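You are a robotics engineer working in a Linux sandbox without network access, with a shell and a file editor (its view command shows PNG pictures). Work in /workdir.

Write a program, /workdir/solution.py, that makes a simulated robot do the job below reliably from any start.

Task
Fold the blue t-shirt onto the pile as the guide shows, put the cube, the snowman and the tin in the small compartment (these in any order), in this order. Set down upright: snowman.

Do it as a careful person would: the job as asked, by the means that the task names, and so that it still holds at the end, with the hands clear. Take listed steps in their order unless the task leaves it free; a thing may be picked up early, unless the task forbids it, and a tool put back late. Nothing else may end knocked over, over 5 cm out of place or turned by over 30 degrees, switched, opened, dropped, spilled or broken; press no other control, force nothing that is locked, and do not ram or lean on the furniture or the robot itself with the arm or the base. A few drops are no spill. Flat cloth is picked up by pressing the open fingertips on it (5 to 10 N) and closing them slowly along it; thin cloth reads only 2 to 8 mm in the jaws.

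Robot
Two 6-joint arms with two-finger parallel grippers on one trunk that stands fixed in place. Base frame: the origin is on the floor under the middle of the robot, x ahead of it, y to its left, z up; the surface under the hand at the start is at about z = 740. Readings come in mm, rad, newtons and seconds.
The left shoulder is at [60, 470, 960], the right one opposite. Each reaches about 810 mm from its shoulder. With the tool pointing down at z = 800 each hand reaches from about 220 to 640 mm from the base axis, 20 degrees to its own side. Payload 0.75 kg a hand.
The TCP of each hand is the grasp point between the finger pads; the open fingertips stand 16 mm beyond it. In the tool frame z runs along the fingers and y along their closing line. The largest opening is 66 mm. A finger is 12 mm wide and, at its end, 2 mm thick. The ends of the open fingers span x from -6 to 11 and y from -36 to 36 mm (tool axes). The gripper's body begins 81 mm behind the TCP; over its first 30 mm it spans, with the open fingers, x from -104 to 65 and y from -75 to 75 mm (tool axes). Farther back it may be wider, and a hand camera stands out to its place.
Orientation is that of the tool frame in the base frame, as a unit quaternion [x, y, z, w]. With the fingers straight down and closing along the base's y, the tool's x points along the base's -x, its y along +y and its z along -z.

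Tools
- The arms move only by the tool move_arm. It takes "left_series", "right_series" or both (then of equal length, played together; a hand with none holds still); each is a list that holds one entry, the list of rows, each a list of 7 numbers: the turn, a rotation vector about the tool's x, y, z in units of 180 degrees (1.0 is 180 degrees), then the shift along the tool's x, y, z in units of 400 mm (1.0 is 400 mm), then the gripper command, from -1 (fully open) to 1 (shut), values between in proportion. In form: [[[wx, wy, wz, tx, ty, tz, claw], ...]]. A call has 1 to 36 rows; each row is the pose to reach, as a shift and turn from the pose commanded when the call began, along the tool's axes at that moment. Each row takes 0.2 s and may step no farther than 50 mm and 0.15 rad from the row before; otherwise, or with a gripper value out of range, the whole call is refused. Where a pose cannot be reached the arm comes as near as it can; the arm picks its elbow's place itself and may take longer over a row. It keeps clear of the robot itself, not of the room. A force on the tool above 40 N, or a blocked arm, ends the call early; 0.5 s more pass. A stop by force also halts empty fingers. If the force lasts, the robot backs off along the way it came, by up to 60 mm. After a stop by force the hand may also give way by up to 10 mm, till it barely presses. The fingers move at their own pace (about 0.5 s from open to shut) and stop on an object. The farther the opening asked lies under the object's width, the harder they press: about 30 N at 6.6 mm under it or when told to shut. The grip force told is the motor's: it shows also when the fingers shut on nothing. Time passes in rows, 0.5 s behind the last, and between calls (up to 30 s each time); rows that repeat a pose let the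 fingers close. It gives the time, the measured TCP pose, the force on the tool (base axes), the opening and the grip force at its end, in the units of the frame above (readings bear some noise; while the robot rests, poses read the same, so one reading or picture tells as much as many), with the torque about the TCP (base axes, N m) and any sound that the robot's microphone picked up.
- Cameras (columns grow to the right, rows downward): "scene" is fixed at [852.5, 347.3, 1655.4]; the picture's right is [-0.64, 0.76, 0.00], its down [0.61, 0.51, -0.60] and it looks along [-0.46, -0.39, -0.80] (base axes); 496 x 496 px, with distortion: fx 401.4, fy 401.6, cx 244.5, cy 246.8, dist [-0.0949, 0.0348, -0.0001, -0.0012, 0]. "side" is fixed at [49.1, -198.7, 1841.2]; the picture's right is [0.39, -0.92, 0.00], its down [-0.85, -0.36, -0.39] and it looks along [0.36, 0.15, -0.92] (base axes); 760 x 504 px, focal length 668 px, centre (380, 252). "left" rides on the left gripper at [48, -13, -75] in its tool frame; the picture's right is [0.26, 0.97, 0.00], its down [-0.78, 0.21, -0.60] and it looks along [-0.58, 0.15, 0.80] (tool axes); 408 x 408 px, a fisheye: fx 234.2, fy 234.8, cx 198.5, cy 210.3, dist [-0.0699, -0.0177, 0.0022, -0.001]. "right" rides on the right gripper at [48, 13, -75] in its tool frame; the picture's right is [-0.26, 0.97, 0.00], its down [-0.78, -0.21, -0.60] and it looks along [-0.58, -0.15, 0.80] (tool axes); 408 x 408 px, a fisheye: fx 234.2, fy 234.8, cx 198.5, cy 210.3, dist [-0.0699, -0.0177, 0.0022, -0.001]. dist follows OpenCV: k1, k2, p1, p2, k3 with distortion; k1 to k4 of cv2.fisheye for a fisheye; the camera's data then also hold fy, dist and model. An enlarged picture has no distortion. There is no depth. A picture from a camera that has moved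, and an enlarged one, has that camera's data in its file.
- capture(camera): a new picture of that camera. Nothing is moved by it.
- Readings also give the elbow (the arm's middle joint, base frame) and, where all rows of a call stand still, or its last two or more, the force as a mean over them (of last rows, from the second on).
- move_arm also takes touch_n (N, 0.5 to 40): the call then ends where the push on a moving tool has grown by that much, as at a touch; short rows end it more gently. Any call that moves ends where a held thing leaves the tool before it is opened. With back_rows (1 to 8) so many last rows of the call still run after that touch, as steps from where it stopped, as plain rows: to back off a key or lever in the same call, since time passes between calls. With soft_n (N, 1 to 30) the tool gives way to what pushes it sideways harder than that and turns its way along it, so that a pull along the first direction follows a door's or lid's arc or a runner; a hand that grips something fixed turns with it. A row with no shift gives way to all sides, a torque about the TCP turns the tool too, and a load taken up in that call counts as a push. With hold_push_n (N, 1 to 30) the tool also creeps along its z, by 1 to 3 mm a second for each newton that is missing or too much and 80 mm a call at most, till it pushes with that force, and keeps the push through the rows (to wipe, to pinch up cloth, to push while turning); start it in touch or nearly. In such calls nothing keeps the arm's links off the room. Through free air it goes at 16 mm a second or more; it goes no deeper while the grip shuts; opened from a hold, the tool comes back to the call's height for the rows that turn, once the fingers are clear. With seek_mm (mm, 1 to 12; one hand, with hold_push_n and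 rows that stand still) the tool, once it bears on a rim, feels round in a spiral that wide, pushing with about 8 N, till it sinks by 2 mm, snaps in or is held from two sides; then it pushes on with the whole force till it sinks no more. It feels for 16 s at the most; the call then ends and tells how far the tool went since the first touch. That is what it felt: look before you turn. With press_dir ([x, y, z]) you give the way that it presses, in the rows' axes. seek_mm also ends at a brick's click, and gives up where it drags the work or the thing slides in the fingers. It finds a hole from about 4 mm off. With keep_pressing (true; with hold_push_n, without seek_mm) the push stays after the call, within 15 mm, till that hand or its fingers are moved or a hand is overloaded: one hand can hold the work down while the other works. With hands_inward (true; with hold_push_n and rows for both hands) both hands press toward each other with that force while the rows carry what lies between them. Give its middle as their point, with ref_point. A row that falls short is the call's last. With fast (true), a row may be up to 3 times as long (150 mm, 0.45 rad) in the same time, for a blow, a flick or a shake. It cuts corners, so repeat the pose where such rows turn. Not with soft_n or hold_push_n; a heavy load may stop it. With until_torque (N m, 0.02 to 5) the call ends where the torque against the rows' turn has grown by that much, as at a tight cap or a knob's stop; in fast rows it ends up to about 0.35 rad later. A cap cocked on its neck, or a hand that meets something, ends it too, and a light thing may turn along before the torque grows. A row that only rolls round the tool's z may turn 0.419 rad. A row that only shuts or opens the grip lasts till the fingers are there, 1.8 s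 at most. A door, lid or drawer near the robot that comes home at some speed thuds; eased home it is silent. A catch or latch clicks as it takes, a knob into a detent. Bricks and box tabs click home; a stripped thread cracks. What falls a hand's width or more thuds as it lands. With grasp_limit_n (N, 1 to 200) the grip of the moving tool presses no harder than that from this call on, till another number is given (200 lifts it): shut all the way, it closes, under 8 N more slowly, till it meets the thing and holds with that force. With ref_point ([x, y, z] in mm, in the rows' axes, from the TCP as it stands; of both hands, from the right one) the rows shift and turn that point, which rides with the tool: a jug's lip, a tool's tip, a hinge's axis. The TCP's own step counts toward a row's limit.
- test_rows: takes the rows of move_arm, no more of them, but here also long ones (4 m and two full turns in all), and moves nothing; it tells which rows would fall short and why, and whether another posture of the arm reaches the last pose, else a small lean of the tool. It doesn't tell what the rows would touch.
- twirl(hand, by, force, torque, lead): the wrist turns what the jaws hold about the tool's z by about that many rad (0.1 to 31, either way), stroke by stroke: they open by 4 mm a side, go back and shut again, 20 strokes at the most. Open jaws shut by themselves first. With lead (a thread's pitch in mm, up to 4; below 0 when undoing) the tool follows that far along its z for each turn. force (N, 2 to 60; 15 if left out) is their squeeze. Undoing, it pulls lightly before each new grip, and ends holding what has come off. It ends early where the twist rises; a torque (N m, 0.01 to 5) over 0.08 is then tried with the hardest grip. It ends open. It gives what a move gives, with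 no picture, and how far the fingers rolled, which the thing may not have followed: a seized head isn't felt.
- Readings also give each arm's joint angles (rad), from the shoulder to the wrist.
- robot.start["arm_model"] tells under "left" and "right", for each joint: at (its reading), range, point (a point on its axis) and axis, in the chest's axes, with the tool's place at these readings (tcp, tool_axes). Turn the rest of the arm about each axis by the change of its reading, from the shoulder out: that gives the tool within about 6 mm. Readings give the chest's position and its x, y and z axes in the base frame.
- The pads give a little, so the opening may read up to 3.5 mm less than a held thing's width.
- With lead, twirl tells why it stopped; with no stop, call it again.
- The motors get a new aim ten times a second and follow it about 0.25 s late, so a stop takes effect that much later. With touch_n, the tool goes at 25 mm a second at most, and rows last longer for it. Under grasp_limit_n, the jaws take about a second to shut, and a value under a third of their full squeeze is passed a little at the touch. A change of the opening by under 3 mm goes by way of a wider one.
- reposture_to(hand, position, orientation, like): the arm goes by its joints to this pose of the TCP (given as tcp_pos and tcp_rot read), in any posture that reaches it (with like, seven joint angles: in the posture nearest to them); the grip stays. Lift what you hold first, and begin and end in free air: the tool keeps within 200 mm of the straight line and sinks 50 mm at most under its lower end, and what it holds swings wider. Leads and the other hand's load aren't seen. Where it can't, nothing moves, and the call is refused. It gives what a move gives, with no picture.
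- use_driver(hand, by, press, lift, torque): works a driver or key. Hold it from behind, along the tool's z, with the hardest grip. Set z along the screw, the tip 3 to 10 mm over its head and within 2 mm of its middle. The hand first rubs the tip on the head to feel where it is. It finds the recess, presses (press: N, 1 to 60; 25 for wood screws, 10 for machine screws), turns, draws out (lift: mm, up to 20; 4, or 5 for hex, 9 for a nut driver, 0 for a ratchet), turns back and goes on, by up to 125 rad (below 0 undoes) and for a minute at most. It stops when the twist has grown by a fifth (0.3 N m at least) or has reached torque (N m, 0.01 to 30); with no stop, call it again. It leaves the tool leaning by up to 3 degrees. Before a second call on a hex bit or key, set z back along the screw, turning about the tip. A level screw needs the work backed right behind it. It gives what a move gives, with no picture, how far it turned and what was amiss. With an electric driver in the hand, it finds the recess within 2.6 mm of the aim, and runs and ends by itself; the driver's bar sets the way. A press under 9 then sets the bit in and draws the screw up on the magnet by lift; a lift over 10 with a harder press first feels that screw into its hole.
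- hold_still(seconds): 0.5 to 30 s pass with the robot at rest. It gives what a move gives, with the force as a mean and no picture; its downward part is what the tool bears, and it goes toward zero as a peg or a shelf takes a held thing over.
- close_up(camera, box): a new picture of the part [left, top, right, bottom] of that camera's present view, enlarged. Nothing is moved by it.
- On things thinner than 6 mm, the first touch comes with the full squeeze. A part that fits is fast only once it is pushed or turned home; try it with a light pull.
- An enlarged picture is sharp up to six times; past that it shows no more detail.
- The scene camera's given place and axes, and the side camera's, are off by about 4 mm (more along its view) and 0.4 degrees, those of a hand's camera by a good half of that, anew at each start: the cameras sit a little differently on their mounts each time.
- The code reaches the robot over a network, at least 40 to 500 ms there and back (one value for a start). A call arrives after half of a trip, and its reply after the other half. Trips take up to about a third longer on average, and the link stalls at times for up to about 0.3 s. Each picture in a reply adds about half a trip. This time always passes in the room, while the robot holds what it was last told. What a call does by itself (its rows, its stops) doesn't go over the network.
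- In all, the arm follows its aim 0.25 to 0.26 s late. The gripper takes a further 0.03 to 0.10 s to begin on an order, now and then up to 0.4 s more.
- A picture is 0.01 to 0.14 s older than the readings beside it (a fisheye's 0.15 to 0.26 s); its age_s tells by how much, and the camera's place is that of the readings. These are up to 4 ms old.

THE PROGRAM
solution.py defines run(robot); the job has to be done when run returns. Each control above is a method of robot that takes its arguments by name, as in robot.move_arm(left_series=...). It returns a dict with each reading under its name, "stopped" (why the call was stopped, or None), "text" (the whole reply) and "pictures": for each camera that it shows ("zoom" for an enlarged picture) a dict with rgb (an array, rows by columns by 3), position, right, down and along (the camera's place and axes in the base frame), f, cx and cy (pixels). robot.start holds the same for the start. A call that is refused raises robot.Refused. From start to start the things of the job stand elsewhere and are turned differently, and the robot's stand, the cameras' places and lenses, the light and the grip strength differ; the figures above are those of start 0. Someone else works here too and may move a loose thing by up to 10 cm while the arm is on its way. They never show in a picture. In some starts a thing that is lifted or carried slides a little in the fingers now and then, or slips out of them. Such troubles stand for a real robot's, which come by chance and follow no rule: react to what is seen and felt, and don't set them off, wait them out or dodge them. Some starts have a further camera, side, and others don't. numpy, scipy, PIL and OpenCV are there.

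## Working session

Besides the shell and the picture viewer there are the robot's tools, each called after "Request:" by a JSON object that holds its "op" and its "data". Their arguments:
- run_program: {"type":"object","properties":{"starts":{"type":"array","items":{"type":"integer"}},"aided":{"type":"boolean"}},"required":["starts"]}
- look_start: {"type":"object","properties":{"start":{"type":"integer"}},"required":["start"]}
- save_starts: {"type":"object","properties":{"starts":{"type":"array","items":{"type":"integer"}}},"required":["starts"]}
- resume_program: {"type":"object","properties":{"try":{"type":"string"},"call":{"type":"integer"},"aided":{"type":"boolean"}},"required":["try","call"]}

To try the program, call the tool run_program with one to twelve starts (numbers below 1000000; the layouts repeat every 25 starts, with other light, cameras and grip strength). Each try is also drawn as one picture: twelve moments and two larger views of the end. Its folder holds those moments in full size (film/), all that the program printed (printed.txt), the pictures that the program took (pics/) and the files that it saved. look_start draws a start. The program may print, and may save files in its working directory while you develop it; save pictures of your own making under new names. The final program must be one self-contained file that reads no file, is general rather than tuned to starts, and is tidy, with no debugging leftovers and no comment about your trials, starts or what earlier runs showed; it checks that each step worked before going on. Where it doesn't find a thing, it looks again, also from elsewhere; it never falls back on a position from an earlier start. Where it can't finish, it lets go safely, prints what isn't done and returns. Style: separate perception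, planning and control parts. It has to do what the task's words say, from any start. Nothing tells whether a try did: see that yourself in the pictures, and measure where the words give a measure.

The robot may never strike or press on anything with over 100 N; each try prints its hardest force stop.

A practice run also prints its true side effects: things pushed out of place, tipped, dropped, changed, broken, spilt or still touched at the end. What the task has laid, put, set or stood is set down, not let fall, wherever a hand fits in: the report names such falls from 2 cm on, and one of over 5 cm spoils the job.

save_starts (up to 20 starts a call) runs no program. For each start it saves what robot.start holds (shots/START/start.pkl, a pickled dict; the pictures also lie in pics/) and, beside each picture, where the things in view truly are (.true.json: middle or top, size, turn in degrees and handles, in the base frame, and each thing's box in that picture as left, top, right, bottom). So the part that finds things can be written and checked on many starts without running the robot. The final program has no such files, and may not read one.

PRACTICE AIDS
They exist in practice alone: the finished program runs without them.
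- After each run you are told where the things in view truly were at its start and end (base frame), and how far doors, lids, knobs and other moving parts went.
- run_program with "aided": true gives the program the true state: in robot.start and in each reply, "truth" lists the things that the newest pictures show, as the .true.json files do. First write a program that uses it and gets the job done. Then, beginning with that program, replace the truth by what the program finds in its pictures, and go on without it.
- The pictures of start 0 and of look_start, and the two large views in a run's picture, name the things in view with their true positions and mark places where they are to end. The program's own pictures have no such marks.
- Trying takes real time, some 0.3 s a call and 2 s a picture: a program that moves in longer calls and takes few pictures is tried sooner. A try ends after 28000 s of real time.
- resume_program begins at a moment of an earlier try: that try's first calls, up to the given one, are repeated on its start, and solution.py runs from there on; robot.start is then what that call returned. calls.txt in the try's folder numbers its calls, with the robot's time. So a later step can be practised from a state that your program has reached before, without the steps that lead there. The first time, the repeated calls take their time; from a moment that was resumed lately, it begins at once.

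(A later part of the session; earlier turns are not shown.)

```bash
cd /workdir; wc -l src/*.py; cat src/a_geometry.py src/b_calib.py
```

```text
   283 src/a_geometry.py
   156 src/b_calib.py
   200 src/c_cloth.py
   246 src/d_things.py
   238 src/e_plan0.py
   332 src/e_plan1.py
   245 src/f_control.py
   166 src/f_hands.py
    69 src/g_setup.py
   115 src/g_sight.py
   398 src/h_job.py
  2448 total
"""Folds the blue t-shirt onto the pile, then puts the cube, the snowman and the tin in the small compartment.

Lengths are in mm and positions in the base frame. A hand's pose is that of the point between its fingertips.
"""
import contextlib
import copy
import re

import cv2
import numpy as np
from scipy.optimize import least_squares
from scipy.spatial.transform import Rotation

HANDS = ("left", "right")
SIDE = {"left": 1, "right": -1}
OTHER = {"left": "right", "right": "left"}
TABLE = 740.0
TIP = 16.0
OPEN = 66.0
CLOTH_GAP, FIRM_CLOTH_GAP = 0.25, 0.7
PINCH_PRESS = 7.0
UP = np.array([0.0, 0.0, 1.0])


class Trouble(Exception):
    """A step that could not be done."""


# An outline too odd to be measured shows as an empty or undefined array.
SETBACKS = (Trouble, ValueError, IndexError, np.linalg.LinAlgError)


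# ======================================================================================================================
# Geometry
# ======================================================================================================================

def unit(v):
    v = np.asarray(v, float)
    return v / (np.linalg.norm(v, axis=-1, keepdims=True) + 1e-12)


def norm(v):
    return float(np.linalg.norm(v))


def at(xy, z):
    return np.array([xy[0], xy[1], z], float)


def heading(v):
    return float(np.degrees(np.arctan2(v[1], v[0])))


def direction(degrees):
    return np.array([np.cos(np.radians(degrees)), np.sin(np.radians(degrees))])


def left_of(v):
    return np.array([-v[1], v[0]])


def wrap(degrees, period=360.0):
    return (degrees + period / 2) % period - period / 2


def turn(vector):
    return cv2.Rodrigues(np.asarray(vector, float))[0]


def turn_vector(matrix):
    return cv2.Rodrigues(matrix)[0][:, 0]


def tool(yaw, pitch=0.0, roll=0.0):
    """Fingers down, closing across the heading `yaw`; `pitch` leans them toward that heading, `roll` to its left."""
    yaw, pitch, roll = np.radians([yaw, pitch, roll])
    return turn([0, 0, yaw]) @ turn([0, -pitch, 0]) @ turn([roll, 0, 0]) @ np.diag([-1.0, 1.0, -1.0])


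class Frame:
    """Coordinates on the table: u along a heading from an origin, v to its left."""

    def __init__(self, origin, angle):
        self.origin, self.angle = np.array(origin[:2], float), float(angle)
        self.along, self.across = direction(angle), direction(angle + 90)

    def world(self, u, v):
        return self.origin + np.multiply.outer(u, self.along) + np.multiply.outer(v, self.across)

    def local(self, xy):
        return (np.asarray(xy, float)[..., :2] - self.origin) @ np.array([self.along, self.across]).T


class Chain:
    """The kinematics of one arm."""

    JOINTS = [0, 1, 3, 4, 5, 6]
    MAX_STRETCH, MIN_ELBOW_RISE = 583.0, 86.0
    HAND = np.array([[0, 0, -22, 22], [0, 0, -65, 36], [0, -52, -110, 28], [0, 52, -110, 28], [0, 0, -120, 40],
                     [48, 0, -91, 28], [-86, 0, -125, 32], [-45, 0, -150, 26], [0, 0, -170, 40]], float)

    def __init__(self, model, chest):
        self.zero = np.array(model["at"])[self.JOINTS]
        self.limits = np.array(model["range"])[self.JOINTS]
        self.axes = unit(np.array(model["axis"])[self.JOINTS])
        self.points = np.array(model["point"])[self.JOINTS] + chest
        u, _, v = np.linalg.svd(np.array(model["tool_axes"]).T)
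        self.rotation = u @ v
        self.tip = np.array(model["tcp"]) + chest + TIP * self.rotation[:, 2]
        self.shoulder, self.hand_length = self.points[1], norm(self.tip - self.points[4])
        self.upper_arm, self.forearm = norm(self.points[2] - self.shoulder), norm(self.points[4] - self.points[2])
        self.cross = np.cross(np.eye(3), self.axes[:, None, :])
        self.cross2 = self.cross @ self.cross

    def forward(self, q):
        """Tip, tool axes, joint axes and joint points for joint angles of any leading shape."""
        angle = (np.asarray(q) - self.zero)[..., None, None]
        steps = np.eye(3) + np.sin(angle) * self.cross + (1 - np.cos(angle)) * self.cross2
        rot, point, axes, points = np.eye(3), self.points[0], [], []
        for j, following in enumerate([*self.points[1:], self.tip]):
            rot = rot @ steps[..., j, :, :]
            axes.append(rot @ self.axes[j])
            points.append(point + 0 * axes[-1])
            point = point + rot @ (following - self.points[j])
        return point, rot @ self.rotation, np.stack(axes, -2), np.stack(points, -2)

    def jacobian(self, q):
        tip, rot, axes, points = self.forward(q)
        return tip, rot, np.vstack([np.cross(axes, tip - points).T, axes.T])

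    def inverse(self, position, rotation, q):
        """The joint angles near q that give this pose."""
        q = np.array(q, float)
        for _ in range(25):
            tip, rot, jacobian = self.jacobian(q)
            error = np.r_[position - tip, turn_vector(rotation @ rot.T)]
            if np.abs(error[:3]).max() < 0.05 and np.abs(error[3:]).max() < 3e-4:
                break
            step = np.linalg.lstsq(jacobian, error, rcond=1e-6)[0]
            q += step * min(1.0, 0.3 / np.abs(step).max())
        return q

    def weight_torques(self, q):
        """Roughly what the arm's own weight puts on each joint, in N m."""
        _, rot, axes, points = self.forward(q)
        shoulder, elbow, wrist = points[..., 1, :], points[..., 2, :], points[..., 4, :]
        links = [(0.8, (shoulder + elbow) / 2, 1), (0.9, 0.45 * elbow + 0.55 * wrist, 2),
                 (0.9, wrist + 85 * rot[..., 2], 4)]
        torques = 0.0
        for mass, centre, last in links:
            lever = centre[..., None, :] - points
            moment = lever[..., 0] * axes[..., 1] - lever[..., 1] * axes[..., 0]
            torques = torques + mass * 9.81e-3 * moment * (np.arange(6) <= last)
        return torques

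    def wrist_and_elbow(self, position, fingers):
        """Where these are, with the elbow up, for a tip's position and directions of the fingers of any shape."""
        wrist = position - self.hand_length * fingers
        span = np.linalg.norm(wrist - self.shoulder, axis=-1, keepdims=True)
        along = (wrist - self.shoulder) / span
        run = np.minimum((self.upper_arm ** 2 - self.forearm ** 2 + span ** 2) / (2 * span), self.upper_arm)
        rise = np.sqrt(self.upper_arm ** 2 - run ** 2)
        return wrist, self.shoulder + run * along + rise * unit(UP - along[..., 2:] * along)

    def strain(self, position, fingers):
        """Above zero where the arm would be stretched out or stoop too low, or its wrist too straight or too bent."""
        wrist, elbow = self.wrist_and_elbow(position, fingers)
        forearm = unit(wrist - elbow)
        aside = unit(np.cross(UP, wrist - self.shoulder))
        down, sideways = (fingers * np.cross(aside, forearm)).sum(-1), np.abs((fingers * aside).sum(-1))
        stretch = np.linalg.norm(wrist - self.shoulder, axis=-1) - self.MAX_STRETCH
        stoop = (self.shoulder[2] + self.MIN_ELBOW_RISE - elbow[..., 2]) / 2
        straight, bent = 0.2 - down - 0.7 * np.maximum(sideways - 0.15, 0), -0.4 - (fingers * forearm).sum(-1)
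        return np.max([stretch, stoop, 60 * straight, 60 * bent], 0)

    def balls(self, position, rotation):
        """Centres and radii of balls that fill the hand and the forearm."""
        wrist, elbow = self.wrist_and_elbow(position, rotation[:, 2])
        centres = np.r_[position + self.HAND[:, :3] @ rotation.T, np.linspace(wrist, elbow, 6)]
        return centres, np.r_[self.HAND[:, 3], np.full(6, 42.0)]


class Picture:
    """A camera's picture with the means to go between pixels and space."""

    def __init__(self, data, wood=None):
        self.rgb, self.wood = np.ascontiguousarray(data["rgb"]), wood
        self.position = np.array(data["position"], float)
        u, _, v = np.linalg.svd(np.array([data["right"], data["down"], data["along"]], float).T)
        self.axes = u @ v
        self.focal = np.array([data["f"], data.get("fy", data["f"])])
        self.centre = np.array([data["cx"], data["cy"]])
        self.model = data.get("model")
        self.dist = data.get("dist")

    def project(self, points):
        local = (np.asarray(points, np.float32) - self.position.astype(np.float32)) @ self.axes.astype(np.float32)
        x, y, z = local[..., 0], local[..., 1], local[..., 2]
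        if self.model == "fisheye":
            radius = np.hypot(x, y) + 1e-6
            angle = np.arctan2(radius, z)
            k, a2 = [float(v) for v in self.dist], np.minimum(angle, 1.3) ** 2
            scale = angle * (1 + a2 * (k[0] + a2 * (k[1] + a2 * (k[2] + a2 * k[3])))) / radius
            x, y = x * scale, y * scale
        else:
            z = np.maximum(z, 1e-3)
            x, y = x / z, y / z
            if self.model == "radial":
                k1, k2, p1, p2, k3 = [float(v) for v in self.dist]
                r2 = np.minimum(x * x + y * y, 2.0)
                k = 1 + r2 * (k1 + r2 * (k2 + r2 * k3))
                x, y = x * k + 2 * p1 * x * y + p2 * (r2 + 2 * x * x), y * k + p1 * (r2 + 2 * y * y) + 2 * p2 * x * y
        return (np.stack([x, y], -1) * self.focal + self.centre).astype(np.float32)

    def rays(self, pixels):
        pixels = np.asarray(pixels, float).reshape(-1, 1, 2)
        matrix = np.array([[self.focal[0], 0, self.centre[0]], [0, self.focal[1], self.centre[1]], [0, 0, 1]])
        if self.model == "fisheye":
            flat = cv2.fisheye.undistortPoints(pixels, matrix, np.array(self.dist, float))
        else:
            flat = cv2.undistortPoints(pixels, matrix, np.array(self.dist, float) if self.model else None)
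        return unit(np.c_[flat[:, 0], np.ones(len(flat))]) @ self.axes.T

    def on_level(self, pixels, z):
        rays = self.rays(pixels)
        return self.position + rays * ((z - self.position[2]) / np.minimum(rays[:, 2:], -1e-3))

    def sample(self, points, image=None):
        """The picture's values at a grid of points in space, and where those are in view."""
        pixels = self.project(points)
        height, width = self.rgb.shape[:2]
        seen = (pixels > 1).all(-1) & (pixels < (width - 2, height - 2)).all(-1)
        if self.model == "fisheye":
            seen &= np.linalg.norm(pixels - self.centre, axis=-1) < 0.53 * width
        source = self.rgb if image is None else image
        return cv2.remap(source, np.clip(pixels, -9, 9999), None, cv2.INTER_LINEAR), seen


class Grid:
    """A top view's raster: rows run toward the robot, columns to its right."""

    def __init__(self, x_range, y_range, pitch=1.0):
        self.corner = np.array([round(x_range[1]), round(y_range[1])], float)
        self.pitch = pitch
        self.shape = (int((x_range[1] - x_range[0]) / pitch), int((y_range[1] - y_range[0]) / pitch))

    @classmethod
    def around(cls, centre, radius, pitch=1.0):
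        return cls((centre[0] - radius, centre[0] + radius), (centre[1] - radius, centre[1] + radius), pitch)

    def points(self, z):
        rows, columns = np.indices(self.shape, np.float32) * self.pitch
        return np.stack([self.corner[0] - rows, self.corner[1] - columns, np.full(self.shape, z)], -1)

    def xy(self, pixels):
        return self.corner - np.asarray(pixels, float)[..., ::-1] * self.pitch

    def pixels(self, xy):
        return ((self.corner - np.asarray(xy, float)[..., :2]) / self.pitch)[..., ::-1]

    def where(self, mask):
        return self.corner - np.argwhere(mask) * self.pitch

    def fill(self, polygon):
        mask = np.zeros(self.shape, np.uint8)
        cv2.fillPoly(mask, [np.round(self.pixels(polygon) * 8).astype(np.int32)], 1, shift=3)
        return mask > 0

    def value(self, image, xy):
        pixels = np.round(self.pixels(xy)).astype(int)
        return image[np.clip(pixels[..., 1], 0, self.shape[0] - 1), np.clip(pixels[..., 0], 0, self.shape[1] - 1)]

    def view(self, pictures, z):
        """The level z as these pictures show it, and where they do."""
        points = self.points(z)
        image, seen = np.zeros(self.shape + (3,), np.uint8), np.zeros(self.shape, bool)
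        for picture in pictures:
            part, inside = picture.sample(points)
            image[inside] = part[inside]
            seen |= inside
        return image, seen


# ======================================================================================================================
# Perception: the table's grain, and where the hands truly are
# ======================================================================================================================

def grow(mask, radius):
    """The mask grown by a radius in pixels, or shrunk by a negative one."""
    size = 2 * int(round(abs(radius))) + 1
    disc = cv2.getStructuringElement(cv2.MORPH_ELLIPSE, (size, size))
    return (cv2.dilate if radius > 0 else cv2.erode)(mask.astype(np.uint8), disc) > 0


def tints(image, blur=1.0):
    """Per pixel: the logarithms of red over green, of green over blue and of green."""
    logs = np.log(cv2.GaussianBlur(image.astype(np.float32), (0, 0), blur) + 3)
    return np.stack([logs[..., 0] - logs[..., 1], logs[..., 1] - logs[..., 2], logs[..., 1]], -1)


def wood_tint(tint, seen):
    warm = seen & (tint[..., 0] > 0.03) & (tint[..., 1] > 0.08) & (tint[..., 2] > 3.9) & (tint[..., 2] < 5.35)
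    return np.median(tint[warm][::7], axis=0) if warm.sum() > 100 else np.array([0.15, 0.28, 5.0])


def wood_mask(image, seen):
    tint = tints(image, 1.5)
    off = tint - wood_tint(tint, seen)
    return seen & (np.abs(off[..., 0]) < 0.07) & (np.abs(off[..., 1]) < 0.11) & (off[..., 2] > -0.55)


def grain(image, seen):
    """The fine pattern of the bare wood in a top view, and where the wood is bare."""
    bare = grow(wood_mask(image, seen), -3)
    weight = bare.astype(np.float32)
    grey = np.log(image.astype(np.float32).sum(-1) + 15) * weight
    fine, coarse = [cv2.GaussianBlur(grey, (0, 0), s) / (cv2.GaussianBlur(weight, (0, 0), s) + 1e-6) for s in (1, 4.5)]
    return np.clip(fine - coarse, -0.03, 0.03) * weight, bare


class TableMap:
    """The table's grain as the scene camera shows it. A hand's picture of it tells where that hand is."""

    def __init__(self):
        self.grid = Grid((150, 850), (-650, 750))
        self.pattern = np.zeros(self.grid.shape, np.float32)
        self.known = np.zeros(self.grid.shape, bool)

    def add(self, pictures):
        pattern, bare = grain(*self.grid.view(pictures, TABLE))
        fresh = bare & ~self.known
        self.pattern[fresh] = pattern[fresh]
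        self.known |= bare

    def matches(self, picture, search, half):
        """Table points where the picture puts a patch of grain, and where the map has that patch."""
        low = np.maximum(picture.position[:2].round() - 260, self.grid.xy(self.grid.shape[::-1]))
        high = np.minimum(picture.position[:2].round() + 260, self.grid.corner)
        grid = Grid((low[0], high[0]), (low[1], high[1]))
        left, top = self.grid.pixels(grid.corner).astype(int)
        window = np.s_[top:top + grid.shape[0], left:left + grid.shape[1]]
        reference, known = self.pattern[window], self.known[window]
        image, seen = grid.view([picture], TABLE)
        offset = grid.points(TABLE) - picture.position
        pattern, bare = grain(image, seen & (np.hypot(offset[..., 0], offset[..., 1]) < -1.25 * offset[..., 2]))
        pairs, reach = [], half + search
        for i in range(reach, grid.shape[0] - reach, 14):
            for j in range(reach, grid.shape[1] - reach, 14):
                patch = np.s_[i - half:i + half, j - half:j + half]
                if not bare[i, j] or bare[patch].mean() < 0.9 or known[patch].mean() < 0.8:
                    continue
                score = cv2.matchTemplate(reference[i - reach:i + reach, j - reach:j + reach], pattern[patch],
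                                          cv2.TM_CCOEFF_NORMED)
                a, b = np.unravel_index(score.argmax(), score.shape)
                if score[a, b] > 0.35 and 0 < a < 2 * search and 0 < b < 2 * search:
                    fine = [0.5 * (s[0] - s[2]) / (s[0] - 2 * s[1] + s[2] - 1e-9)
                            for s in (score[a, b - 1:b + 2], score[a - 1:a + 2, b])]
                    pairs.append([(j, i), (j + b - search + fine[0], i + a - search + fine[1])])
        pairs = grid.xy(np.array(pairs).reshape(-1, 2, 2))
        return pairs[:, 0], pairs[:, 1]

    def locate(self, picture, searches):
        """Corrects the picture's pose. Gives rays in the camera's axes with the table points they show, or None."""
        for search in searches:
            shown, true = self.matches(picture, search, 22 if search > 6 else 18)
            if len(shown) < 15:
                return None
            _, agree = cv2.findHomography(shown, true, cv2.RANSAC, 3.0 if search > 6 else 2.0)
            if agree is None or agree.sum() < 12:
                return None
            agree = agree[:, 0] > 0
            rays = unit(np.c_[shown[agree], np.full(agree.sum(), TABLE)] - picture.position) @ picture.axes
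            true = true[agree]

            def misfit(x):
                miss = table_miss(picture.position + x[:3], turn(x[3:]) @ picture.axes, rays, true)
                return np.r_[miss.ravel(), x[:3] / 30, x[3:] / 0.15]

            x = least_squares(misfit, np.zeros(6), loss="soft_l1", f_scale=0.5, x_scale=[1] * 3 + [0.005] * 3).x
            picture.position, picture.axes = picture.position + x[:3], turn(x[3:]) @ picture.axes
        return (rays, true) if agree.sum() >= 30 and agree.mean() > 0.75 else None


def table_miss(position, axes, rays, points):
    """By how much a camera's rays miss their table points."""
    rays = rays @ np.swapaxes(axes, -1, -2)
    position = position[..., None, :]
    return (position + rays * (TABLE - position[..., 2:]) / rays[..., 2:])[..., :2] - points


class Calibration:
    """From an arm's joint readings to its true pose: joint offsets, sag, and the mounts of the arm and its camera."""

    SPREAD = np.array([0.04, 0.015, 0.015, 0.08, 0.04, 0.06, 0.002, 0.004, 0.01,
                       8, 8, 5, 0.007, 0.007, 0.007, 2.5, 2.5, 2.5, 0.004, 0.004, 0.004])
    PIVOT = np.array([400.0, 0.0, TABLE])
    SAMPLES = 40

    def __init__(self, chain, q, picture):
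        self.chain = chain
        tip, rot = chain.forward(q)[:2]
        self.camera_place, self.camera_axes = (picture.position - tip) @ rot, rot.T @ picture.axes
        self.x = np.zeros(len(self.SPREAD))
        self.sightings = []

    def offsets(self, q, x):
        return x[:6] + self.chain.weight_torques(q) * np.array([0, x[6], x[7], 0, x[8], 0])

    def pose(self, q, x=None):
        x = self.x if x is None else x
        tip, rot = self.chain.forward(q + self.offsets(q, x))[:2]
        mount = turn(x[12:15])
        return self.PIVOT + x[9:12] + (tip - self.PIVOT) @ mount.T, mount @ rot

    def camera(self, q, x=None):
        x = self.x if x is None else x
        tip, rot = self.pose(q, x)
        return tip + rot @ (self.camera_place + x[15:18]), rot @ turn(x[18:21]) @ self.camera_axes

    def readings(self, position, rotation, near):
        """The joint readings, close to `near`, at which the hand truly has this pose."""
        mount = turn(self.x[12:15])
        position = self.PIVOT + (position - self.PIVOT - self.x[9:12]) @ mount
        true = self.chain.inverse(position, mount.T @ rotation, near + self.x[:6])
        return true - self.offsets(true - self.x[:6], self.x)

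    def learn(self, q, rays, points):
        pick = np.linspace(0, len(rays) - 1, self.SAMPLES).astype(int)
        self.sightings.append((q, rays[pick], points[pick]))
        qs, rays, points = [np.array(column) for column in zip(*self.sightings)]

        def misfit(y):
            miss = table_miss(*self.camera(qs, y * self.SPREAD), rays, points)
            return np.r_[0.4 * miss.ravel(), y]

        fit = least_squares(misfit, self.x / self.SPREAD, loss="soft_l1", max_nfev=12)
        self.x = fit.x * self.SPREAD
```

```bash
cd /workdir; cat src/f_control.py src/f_hands.py
```

```text
# ======================================================================================================================
# Control
# ======================================================================================================================

class Halted(Trouble):
    """A move that ended early."""


class Arm:
    """Turns true poses of one hand into commands, making up for the sag and the friction of its soft joints."""

    FRICTION = np.radians([0.17, 0.74, 0.58, 0.08, 0.15, 0.46])
    COMPLIANCE = np.array([2.5, 2.0, 4.5, 40.0, 25.0, 40.0]) * 1e-3
    DROOP = np.radians([0.0, 0.2, -0.4, 0.0, 0.0, 0.0])
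    REVERSAL = np.radians(0.15)

    def __init__(self, name, start):
        self.name = name
        self.chain = Chain(start["arm_model"][name], np.array(start["chest position"]))
        self.read(start)
        self.calibration = Calibration(self.chain, self.q, Picture(start["pictures"][name]))
        self.opening, self.least_gap, self.synced = self.gap, None, False
        self.restart()

    def read(self, reply):
        self.q = np.array(reply[self.name + "_joint angles"])[Chain.JOINTS]
        self.gap = reply[self.name + "_opening"]
        self.force = np.array(reply[self.name + "_wrist_force"])

    def sag(self, q):
        return self.DROOP + self.COMPLIANCE * self.chain.weight_torques(q)

    def restart(self):
        """Takes the present readings for the aim, when the last command is not known."""
        self.aim_q, self.sliding, self.trim, self.press = self.q.copy(), np.zeros(6), np.zeros(6), 0.0
        self.position, self.rotation = self.pose()
        self.command = self.chain.forward(self.q - self.sag(self.q))[:2]

    def pose(self):
        return self.calibration.pose(self.q)

    def aim(self, position, rotation, press):
        """The command that takes the hand on to this pose."""
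        q = self.calibration.readings(position, rotation, self.aim_q)
        self.sliding = np.clip(self.sliding + (q - self.aim_q) / self.REVERSAL, -1, 1)
        self.aim_q, self.position, self.rotation, self.press = q, position, rotation, press
        lead = self.FRICTION * self.sliding - self.sag(q) + self.trim
        if press:
            lead -= self.COMPLIANCE * self.chain.jacobian(q)[2][2] * press / 1000
        return self.chain.forward(q + lead)[:2]

    def row(self, command, opening):
        (tip, rot), (new_tip, new_rot) = self.command, command
        shift = (new_tip - TIP * new_rot[:, 2] - tip + TIP * rot[:, 2]) @ rot
        claw = np.clip(1 - 2 * opening / OPEN, -1, 1)
        return [float(v) for v in (*turn_vector(rot.T @ new_rot) / np.pi, *shift / 400, claw)]


class Rig:
    """Both arms and the cameras."""

    ROW_SHIFT, ROW_TURN, CALL_ROWS = 49.0, 0.147, 36

    def __init__(self, robot):
        self.robot = robot
        self.arms = {hand: Arm(hand, robot.start) for hand in HANDS}
        self.scene = Picture(robot.start["pictures"]["scene"])
        self.hand_cameras = {hand: Picture(robot.start["pictures"][hand]) for hand in HANDS}
        self.table, self.wood, self.guide = TableMap(), {}, None

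    def call(self, control, **arguments):
        """Uses one of the robot's controls, and keeps the arms' readings."""
        try:
            reply = getattr(self.robot, control)(**arguments)
        except self.robot.Refused as refusal:
            for arm in self.arms.values():
                arm.restart()
                arm.synced = False
            raise Trouble(f"{control} was refused: {refusal}") from refusal
        if control not in ("capture", "close_up"):
            for arm in self.arms.values():
                arm.read(reply)
        return reply

    def wait(self, seconds=0.5):
        self.call("hold_still", seconds=seconds)

    def swing(self, hand, position, rotation):
        """Goes by the joints to a pose in free air. After it the arm's command is known exactly."""
        arm = self.arms[hand]
        q = arm.calibration.readings(np.array(position, float), rotation, posture_guess(arm.chain, position, rotation))
        tip, rot = arm.chain.forward(q - arm.sag(q))[:2]
        self.call("reposture_to", hand=hand, position=(tip - TIP * rot[:, 2]).tolist(),
                  orientation=Rotation.from_matrix(rot).as_quat().tolist(), like=np.insert(q, 2, 0.0).tolist())
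        arm.restart()
        arm.command, arm.synced = (tip, rot), True

    def move(self, ease=True, **steps):
        """Plays one Step or a list of them for each hand named; the hands pass their n-th steps together."""
        steps = {hand: way if isinstance(way, list) else [way] for hand, way in steps.items()}
        count = max(map(len, steps.values()))
        rows = []
        for k in range(count):
            now = {hand: way[k] if k < len(way) else Step(press=way[-1].press) for hand, way in steps.items()}
            rows += self.interpolate(now, ease and k == count - 1)
        while rows:
            rows = self.within_limits(rows)
            rows = rows[self.play(rows[:self.CALL_ROWS]):]

    def travel(self, **steps):
        """Takes empty hands to a Step each: together, or one after the other where they would come too close."""
        def crowding(order):
            poses, total = {hand: (arm.position, arm.rotation) for hand, arm in self.arms.items()}, 0.0
            for group in order:
                starts = dict(poses)
                for u in np.linspace(0.1, 1, 10):
                    for hand in group:
                        (position, rotation), step = starts[hand], steps[hand]
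                        poses[hand] = (position + u * (step.position - position),
                                       rotation @ turn(u * turn_vector(rotation.T @ step.rotation)))
                    total = max(total, 30 - clearance(self.arms, poses))
            return total + 3 * len(order)

        hands = list(steps)
        for group in min([hands], [[hand] for hand in hands], [[hand] for hand in hands[::-1]], key=crowding):
            self.move(**{hand: steps[hand] for hand in group})

    def glide(self, speed=225.0, lean=0.0, then=(), **ways):
        """Takes hands smoothly through lists of (position, yaw) and then through Steps; they lean to keep apart."""
        options = []
        for more in (0, 10, 20, 30, 40):
            steps = glide_steps(self.arms, ways, speed, lean + more)
            options.append((self.least_room(steps), steps))
            if options[-1][0] > 12:
                break
        steps = max(options, key=lambda option: option[0])[1]
        self.move(not then, **{hand: way + list(then) for hand, way in steps.items()})

    def least_room(self, steps):
        rooms = []
        for row in zip(*steps.values()):
            poses = {hand: (arm.position, arm.rotation) for hand, arm in self.arms.items()}
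            poses.update({hand: (step.position, step.rotation) for hand, step in zip(steps, row)})
            rooms.append(clearance(self.arms, poses))
        return min(rooms)

    def interpolate(self, steps, ease):
        spans, count = {}, 1.0
        for hand, step in steps.items():
            arm = self.arms[hand]
            shift = np.zeros(3) if step.position is None else step.position - arm.position
            twist = np.zeros(3) if step.rotation is None else turn_vector(arm.rotation.T @ step.rotation)
            opening = arm.opening if step.opening is None else step.opening
            spans[hand] = arm.position, shift, arm.rotation, twist, arm.opening, opening, arm.press, step.press
            count = max(count, norm(shift) / step.speed / ROW_SECONDS, norm(twist) / ROW_EASY_TURN,
                        step.seconds / ROW_SECONDS)
        count = int(np.ceil(count - 0.05))
        shares = list(np.arange(1, count + 1) / count)
        if ease and max(norm(span[1]) + 200 * norm(span[3]) for span in spans.values()) > 12 * count:
            shares.insert(-1, 1 - 0.25 / count)
        rows = []
        for u in shares:
            rows.append({})
            for hand, (position, shift, rotation, twist, open_from, open_to, press_from, press_to) in spans.items():
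                arm = self.arms[hand]
                arm.opening = open_from + u * (open_to - open_from)
                press = press_from + u * (press_to - press_from)
                rows[-1][hand] = arm.aim(position + u * shift, rotation @ turn(u * twist), press), arm.opening
        return rows

    def within_limits(self, rows):
        """Splits the rows that step farther than the robot allows."""
        last, result = {hand: self.arms[hand].command for hand in rows[0]}, []
        for row in rows:
            moves, parts = {}, 1
            for hand, ((tip, rot), _) in row.items():
                moves[hand] = tip - last[hand][0], turn_vector(last[hand][1].T @ rot)
                shift = moves[hand][0] - TIP * (rot[:, 2] - last[hand][1][:, 2])
                parts = max(parts, norm(shift) / self.ROW_SHIFT, norm(moves[hand][1]) / self.ROW_TURN)
            parts = int(np.ceil(parts))
            for u in np.arange(1, parts + 1) / parts:
                result.append({hand: ((last[hand][0] + u * shift, last[hand][1] @ turn(u * twist)), row[hand][1])
                               for hand, (shift, twist) in moves.items()})
            last = {hand: row[hand][0] for hand in row}
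        return result

    def play(self, rows):
        """Sends rows to the robot and tells how many it got through."""
        arms = [self.arms[hand] for hand in rows[0]]
        series = {arm.name + "_series": [[arm.row(*row[arm.name]) for row in rows]] for arm in arms}
        reply = self.call("move_arm", **series)
        stopped, short = reply["stopped"], re.search(r".*short by.*", reply["text"])
        for arm in arms:
            arm.command = arm.chain.forward(arm.q)[:2] if stopped else rows[-1][arm.name][0]
            arm.synced &= not (stopped or short)
        lost = [arm for arm in self.arms.values() if arm.least_gap is not None and arm.gap < arm.least_gap]
        shifted = re.search(r"row (\d+).*left the tool", stopped or "")
        if not lost and not short and (shifted or not stopped):
            return max(1, int(shifted.group(1))) if shifted else len(rows)
        self.wait()
        for arm in arms:
            command = arm.command
            arm.restart()
            arm.command = arm.command if short else command
        for arm in lost:
            arm.least_gap = None
        raise Halted(f"the {lost[0].name} hand lost its hold" if lost else stopped or short.group(0))

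    def trim(self, *hands):
        """At rest in free air: lets the next commands make up for what the hand is still off its aim."""
        for hand in hands:
            arm = self.arms[hand]
            arm.trim = arm.trim + arm.aim_q - arm.q

    def hand_picture(self, hand, box=None):
        """A picture from a hand at rest, with the camera's true pose."""
        reply = self.call("close_up", camera=hand, box=box) if box else self.call("capture", camera=hand)
        picture = Picture(reply["pictures"]["zoom" if box else hand], self.wood.get(hand))
        picture.position, picture.axes = self.arms[hand].calibration.camera(self.arms[hand].q)
        return picture

    def learn_wood(self, camera, pictures):
        """Notes the tint that bare wood has to a camera."""
        image, seen = Grid((300, 600), (-150, 450), 2.0).view(pictures, TABLE)
        self.wood[camera] = wood_tint(tints(image), seen)[:2]
        for picture in pictures:
            picture.wood = self.wood[camera]

    def scene_pictures(self, points, tile):
        """Enlarged scene pictures, each of at most `tile` pixels of the whole view, that cover these points."""
        size = np.array(self.scene.rgb.shape[1::-1])
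        pixels = np.clip(self.scene.project(points), 0, size - 1)
        low, high = pixels.min(0), pixels.max(0)
        counts = np.maximum(np.ceil((high - low) / tile), 1).astype(int)
        span = max(((high - low) / counts).max(), 40)
        pictures = []
        for cell in np.ndindex(*counts):
            centre = low + (np.array(cell) + 0.5) * (high - low) / counts
            if (np.abs(pixels - centre) <= span / 2 + 1).all(1).any():
                box = np.r_[np.maximum(centre - 0.53 * span, 0), np.minimum(centre + 0.53 * span + 1, size)]
                reply = self.call("close_up", camera="scene", box=[int(v) for v in box])
                pictures.append(Picture(reply["pictures"]["zoom"], self.wood.get("scene")))
        return pictures


def pinch(rig, grips, hover=25.0, tries=1):
    """Takes hold of cloth: the open fingertips press on it and close slowly. A hand that gets none bites deeper."""
    if any(grip.rotation is None for grip in grips.values()):
        orient_grips(rig.arms, grips, rig.guide)
    rig.travel(**{hand: Step(at(grip.point, grip.z + hover + 45), grip.rotation, grip.opening)
                  for hand, grip in grips.items()})
    rig.move(**{hand: Step(at(grip.point, grip.z + hover), speed=150) for hand, grip in grips.items()})
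    rig.trim(*grips)
    steps = {}
    for hand, grip in grips.items():
        low = grip.z + 8 * abs(grip.rotation[2, 0])
        steps[hand] = [Step(at(grip.point, low + grip.opening / 2 * abs(grip.rotation[2, 1])), speed=80),
                       Step(press=PINCH_PRESS, seconds=0.4),
                       Step(at(grip.end + 4 * unit(grip.end - grip.point), low), None, 0, PINCH_PRESS, seconds=1.0)]
    try:
        rig.move(False, **steps)
    except Halted:
        for grip in grips.values():
            grip.z += 4
    for hand in grips:
        arm = rig.arms[hand]
        arm.trim, arm.least_gap = np.zeros(6), CLOTH_GAP if FIRM_CLOTH_GAP < arm.gap < 12 else None
    empty = {hand: grip.deeper() for hand, grip in grips.items() if not rig.arms[hand].least_gap}
    if empty:
        let_go(rig, {hand: 45 * UP for hand in empty})
        if tries == 1:
            raise Trouble("the fingers got no cloth")
        pinch(rig, empty, hover, tries - 1)


def take_over(rig, ways):
    """Hands that hold cloth follow lists of Steps. If they are stopped, they let go; two hands first go back."""
    try:
        rig.move(**ways)
    except Halted:
        if len(ways) > 1:
            passed = np.argmin([norm(step.position - rig.arms["left"].position) for step in ways["left"]])
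            rig.move(**{hand: way[passed::-1] for hand, way in ways.items()})
        let_go(rig, {hand: 70 * UP for hand in ways})
        raise


def let_go(rig, shifts, opening=30.0):
    """Opens hands and takes each away by its shift."""
    steps = {}
    for hand, shift in shifts.items():
        arm = rig.arms[hand]
        position, arm.least_gap = arm.position + shift, None
        steps[hand] = [Step(opening=opening, seconds=0.4),
                       Step(position, eased(arm.chain, position, arm.rotation), speed=150)]
    rig.move(**steps)


def release(rig, hands):
    """Opens those of these hands that are shut or low, and lifts them."""
    lifts = {}
    for hand in hands:
        arm = rig.arms[hand]
        if arm.least_gap or arm.opening < 1 or arm.position[2] < TABLE + 110:
            lifts[hand] = (20 if arm.position[2] > TABLE + 200 else 80) * UP
        arm.trim = np.zeros(6)
    if lifts:
        let_go(rig, lifts, max(max(rig.arms[hand].gap for hand in lifts) + 12, 30))


def lay_off(rig, onward, opening):
    """Lets go of laid cloth: one finger stays while the other opens the way `onward`, so the edge can unroll there."""
    steps = {}
    for hand, way in onward.items():
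        arm = rig.arms[hand]
        free, arm.least_gap = arm.position + at(way * opening / 2, 2), None
        steps[hand] = [Step(position, eased(arm.chain, position, arm.rotation), opening, speed=120, seconds=0.6)
                       for position in (free, free + at(way * 5, 55))]
    rig.move(**steps)


def draw_out(rig, outward, opening, back):
    """Lets go of cloth that lies on a slanting finger, and draws that finger out from under it."""
    steps = {}
    for hand, way in outward.items():
        arm = rig.arms[hand]
        rise, arm.least_gap = opening / 2 * abs(arm.rotation[2, 1]), None
        places = [arm.position + at(way * out, rise + up) for out, up in ((0.4 * opening, 0), (back, 6), (back + 12, 60))]
        steps[hand] = [Step(position, eased(arm.chain, position, arm.rotation), opening, speed=110, seconds=0.6)
                       for position in places]
    rig.move(**steps)


def stretch(rig, most, pull=8.0):
    """Draws the hands apart till the cloth between them holds them back. Gives the span at which it is just taut."""
    left, right = rig.arms["left"], rig.arms["right"]
    while True:
        between = left.position - right.position
        lag = norm(between) - norm(left.pose()[0] - right.pose()[0])
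        if lag > pull or norm(between) > most:
            return norm(between) - lag - 6
        rig.move(**{hand: Step(rig.arms[hand].position + SIDE[hand] * 6 * unit(between)) for hand in HANDS})


def abreast(rig, stations, span):
    """Ways for both hands, `span` apart along y, whose middle passes these points."""
    between = rig.arms["left"].position - rig.arms["right"].position
    return {hand: [(np.add(station, (0, SIDE[hand] * span / 2, 0)),
                    yaw_of(rig.arms[hand].rotation) + wrap(90 - heading(between))) for station in stations]
            for hand in HANDS}


def stand_by(rig, hand):
    """Takes an empty hand up and to its own side."""
    rig.travel(**{hand: Step([330, SIDE[hand] * 380, 1000], tool(-SIDE[hand] * 30, 30), OPEN)})


def slide_hamper(rig, hamper, poses):
    """The right hand takes the hamper by its divider and slides it through poses of x, y and heading."""
    arm, total = rig.arms["right"], poses[-1][2] - hamper.angle
    yaw = min((hamper.angle - 90, hamper.angle + 90),
              key=lambda yaw: max(abs(wrap(yaw - 20)), abs(wrap(yaw - 20) + total)))
    hold = at(hamper.world(Hamper.DIVIDER, 0), TABLE + 11)
    rotation = eased(arm.chain, hold, leaned(arm.chain, hold, tool(yaw)))
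    rig.travel(right=Step(hold + 110 * UP, eased(arm.chain, hold + 110 * UP, rotation), 22))
    rig.move(right=Step(hold - 34 * rotation[:, 2], rotation, speed=150))
    rig.trim("right")
    rig.move(right=[Step(hold, speed=70), Step(opening=0, seconds=0.8)])
    arm.trim = np.zeros(6)
    if not 0.8 < arm.gap < 7 or arm.pose()[0][2] > Hamper.RIM - 5:
        raise Trouble("the fingers missed the hamper's divider")
    arm.least_gap = CLOTH_GAP
    rig.move(right=slide_steps(arm, hamper, poses))
    let_go(rig, dict(right=75 * UP), 20)


def pick_up(rig, plan):
    """The left hand takes a small thing."""
    arm, (position, rotation), width = rig.arms["left"], plan.take, plan.thing.kind.width
    near = position - 52 * rotation[:, 2]
    high = at(near, TABLE + 125)
    rig.travel(left=Step(high, eased(arm.chain, high, rotation), plan.opening))
    rig.move(left=Step(near, rotation, speed=120))
    rig.trim("left")
    rig.move(left=[Step(position, speed=70), Step(opening=width - 8, seconds=0.8), Step(seconds=0.2)])
    arm.trim = np.zeros(6)
    if not width - 5.5 < arm.gap < width + 3:
        let_go(rig, dict(left=near - position + 30 * UP), plan.opening)
        raise Trouble(f"the fingers missed the {plan.thing.kind.name}")
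    arm.least_gap = width - 6.5


def set_down(rig, plan):
    """The left hand carries its thing to the planned spot, lowers it onto the floor there and lets go.

    If it is stopped on the way, it takes the thing back to where it stood.
    """
    arm, (position, rotation) = rig.arms["left"], plan.put
    try:
        rig.move(left=plan.carry_steps())
    except Halted:
        if arm.least_gap:
            rig.move(left=[Step(at(plan.take[0], arm.position[2]), plan.take[1], speed=140), Step(plan.take[0], speed=40)])
        raise
    rig.trim("left")
    rig.move(left=[Step(position + 6 * UP, rotation, speed=70), Step(position - UP, speed=20), Step(seconds=0.2)])
    arm.least_gap, arm.trim = None, np.zeros(6)
    rig.move(left=[Step(opening=plan.release, seconds=0.8), Step(position - 55 * rotation[:, 2], speed=70)])
    let_go(rig, dict(left=50 * UP), plan.release)
```

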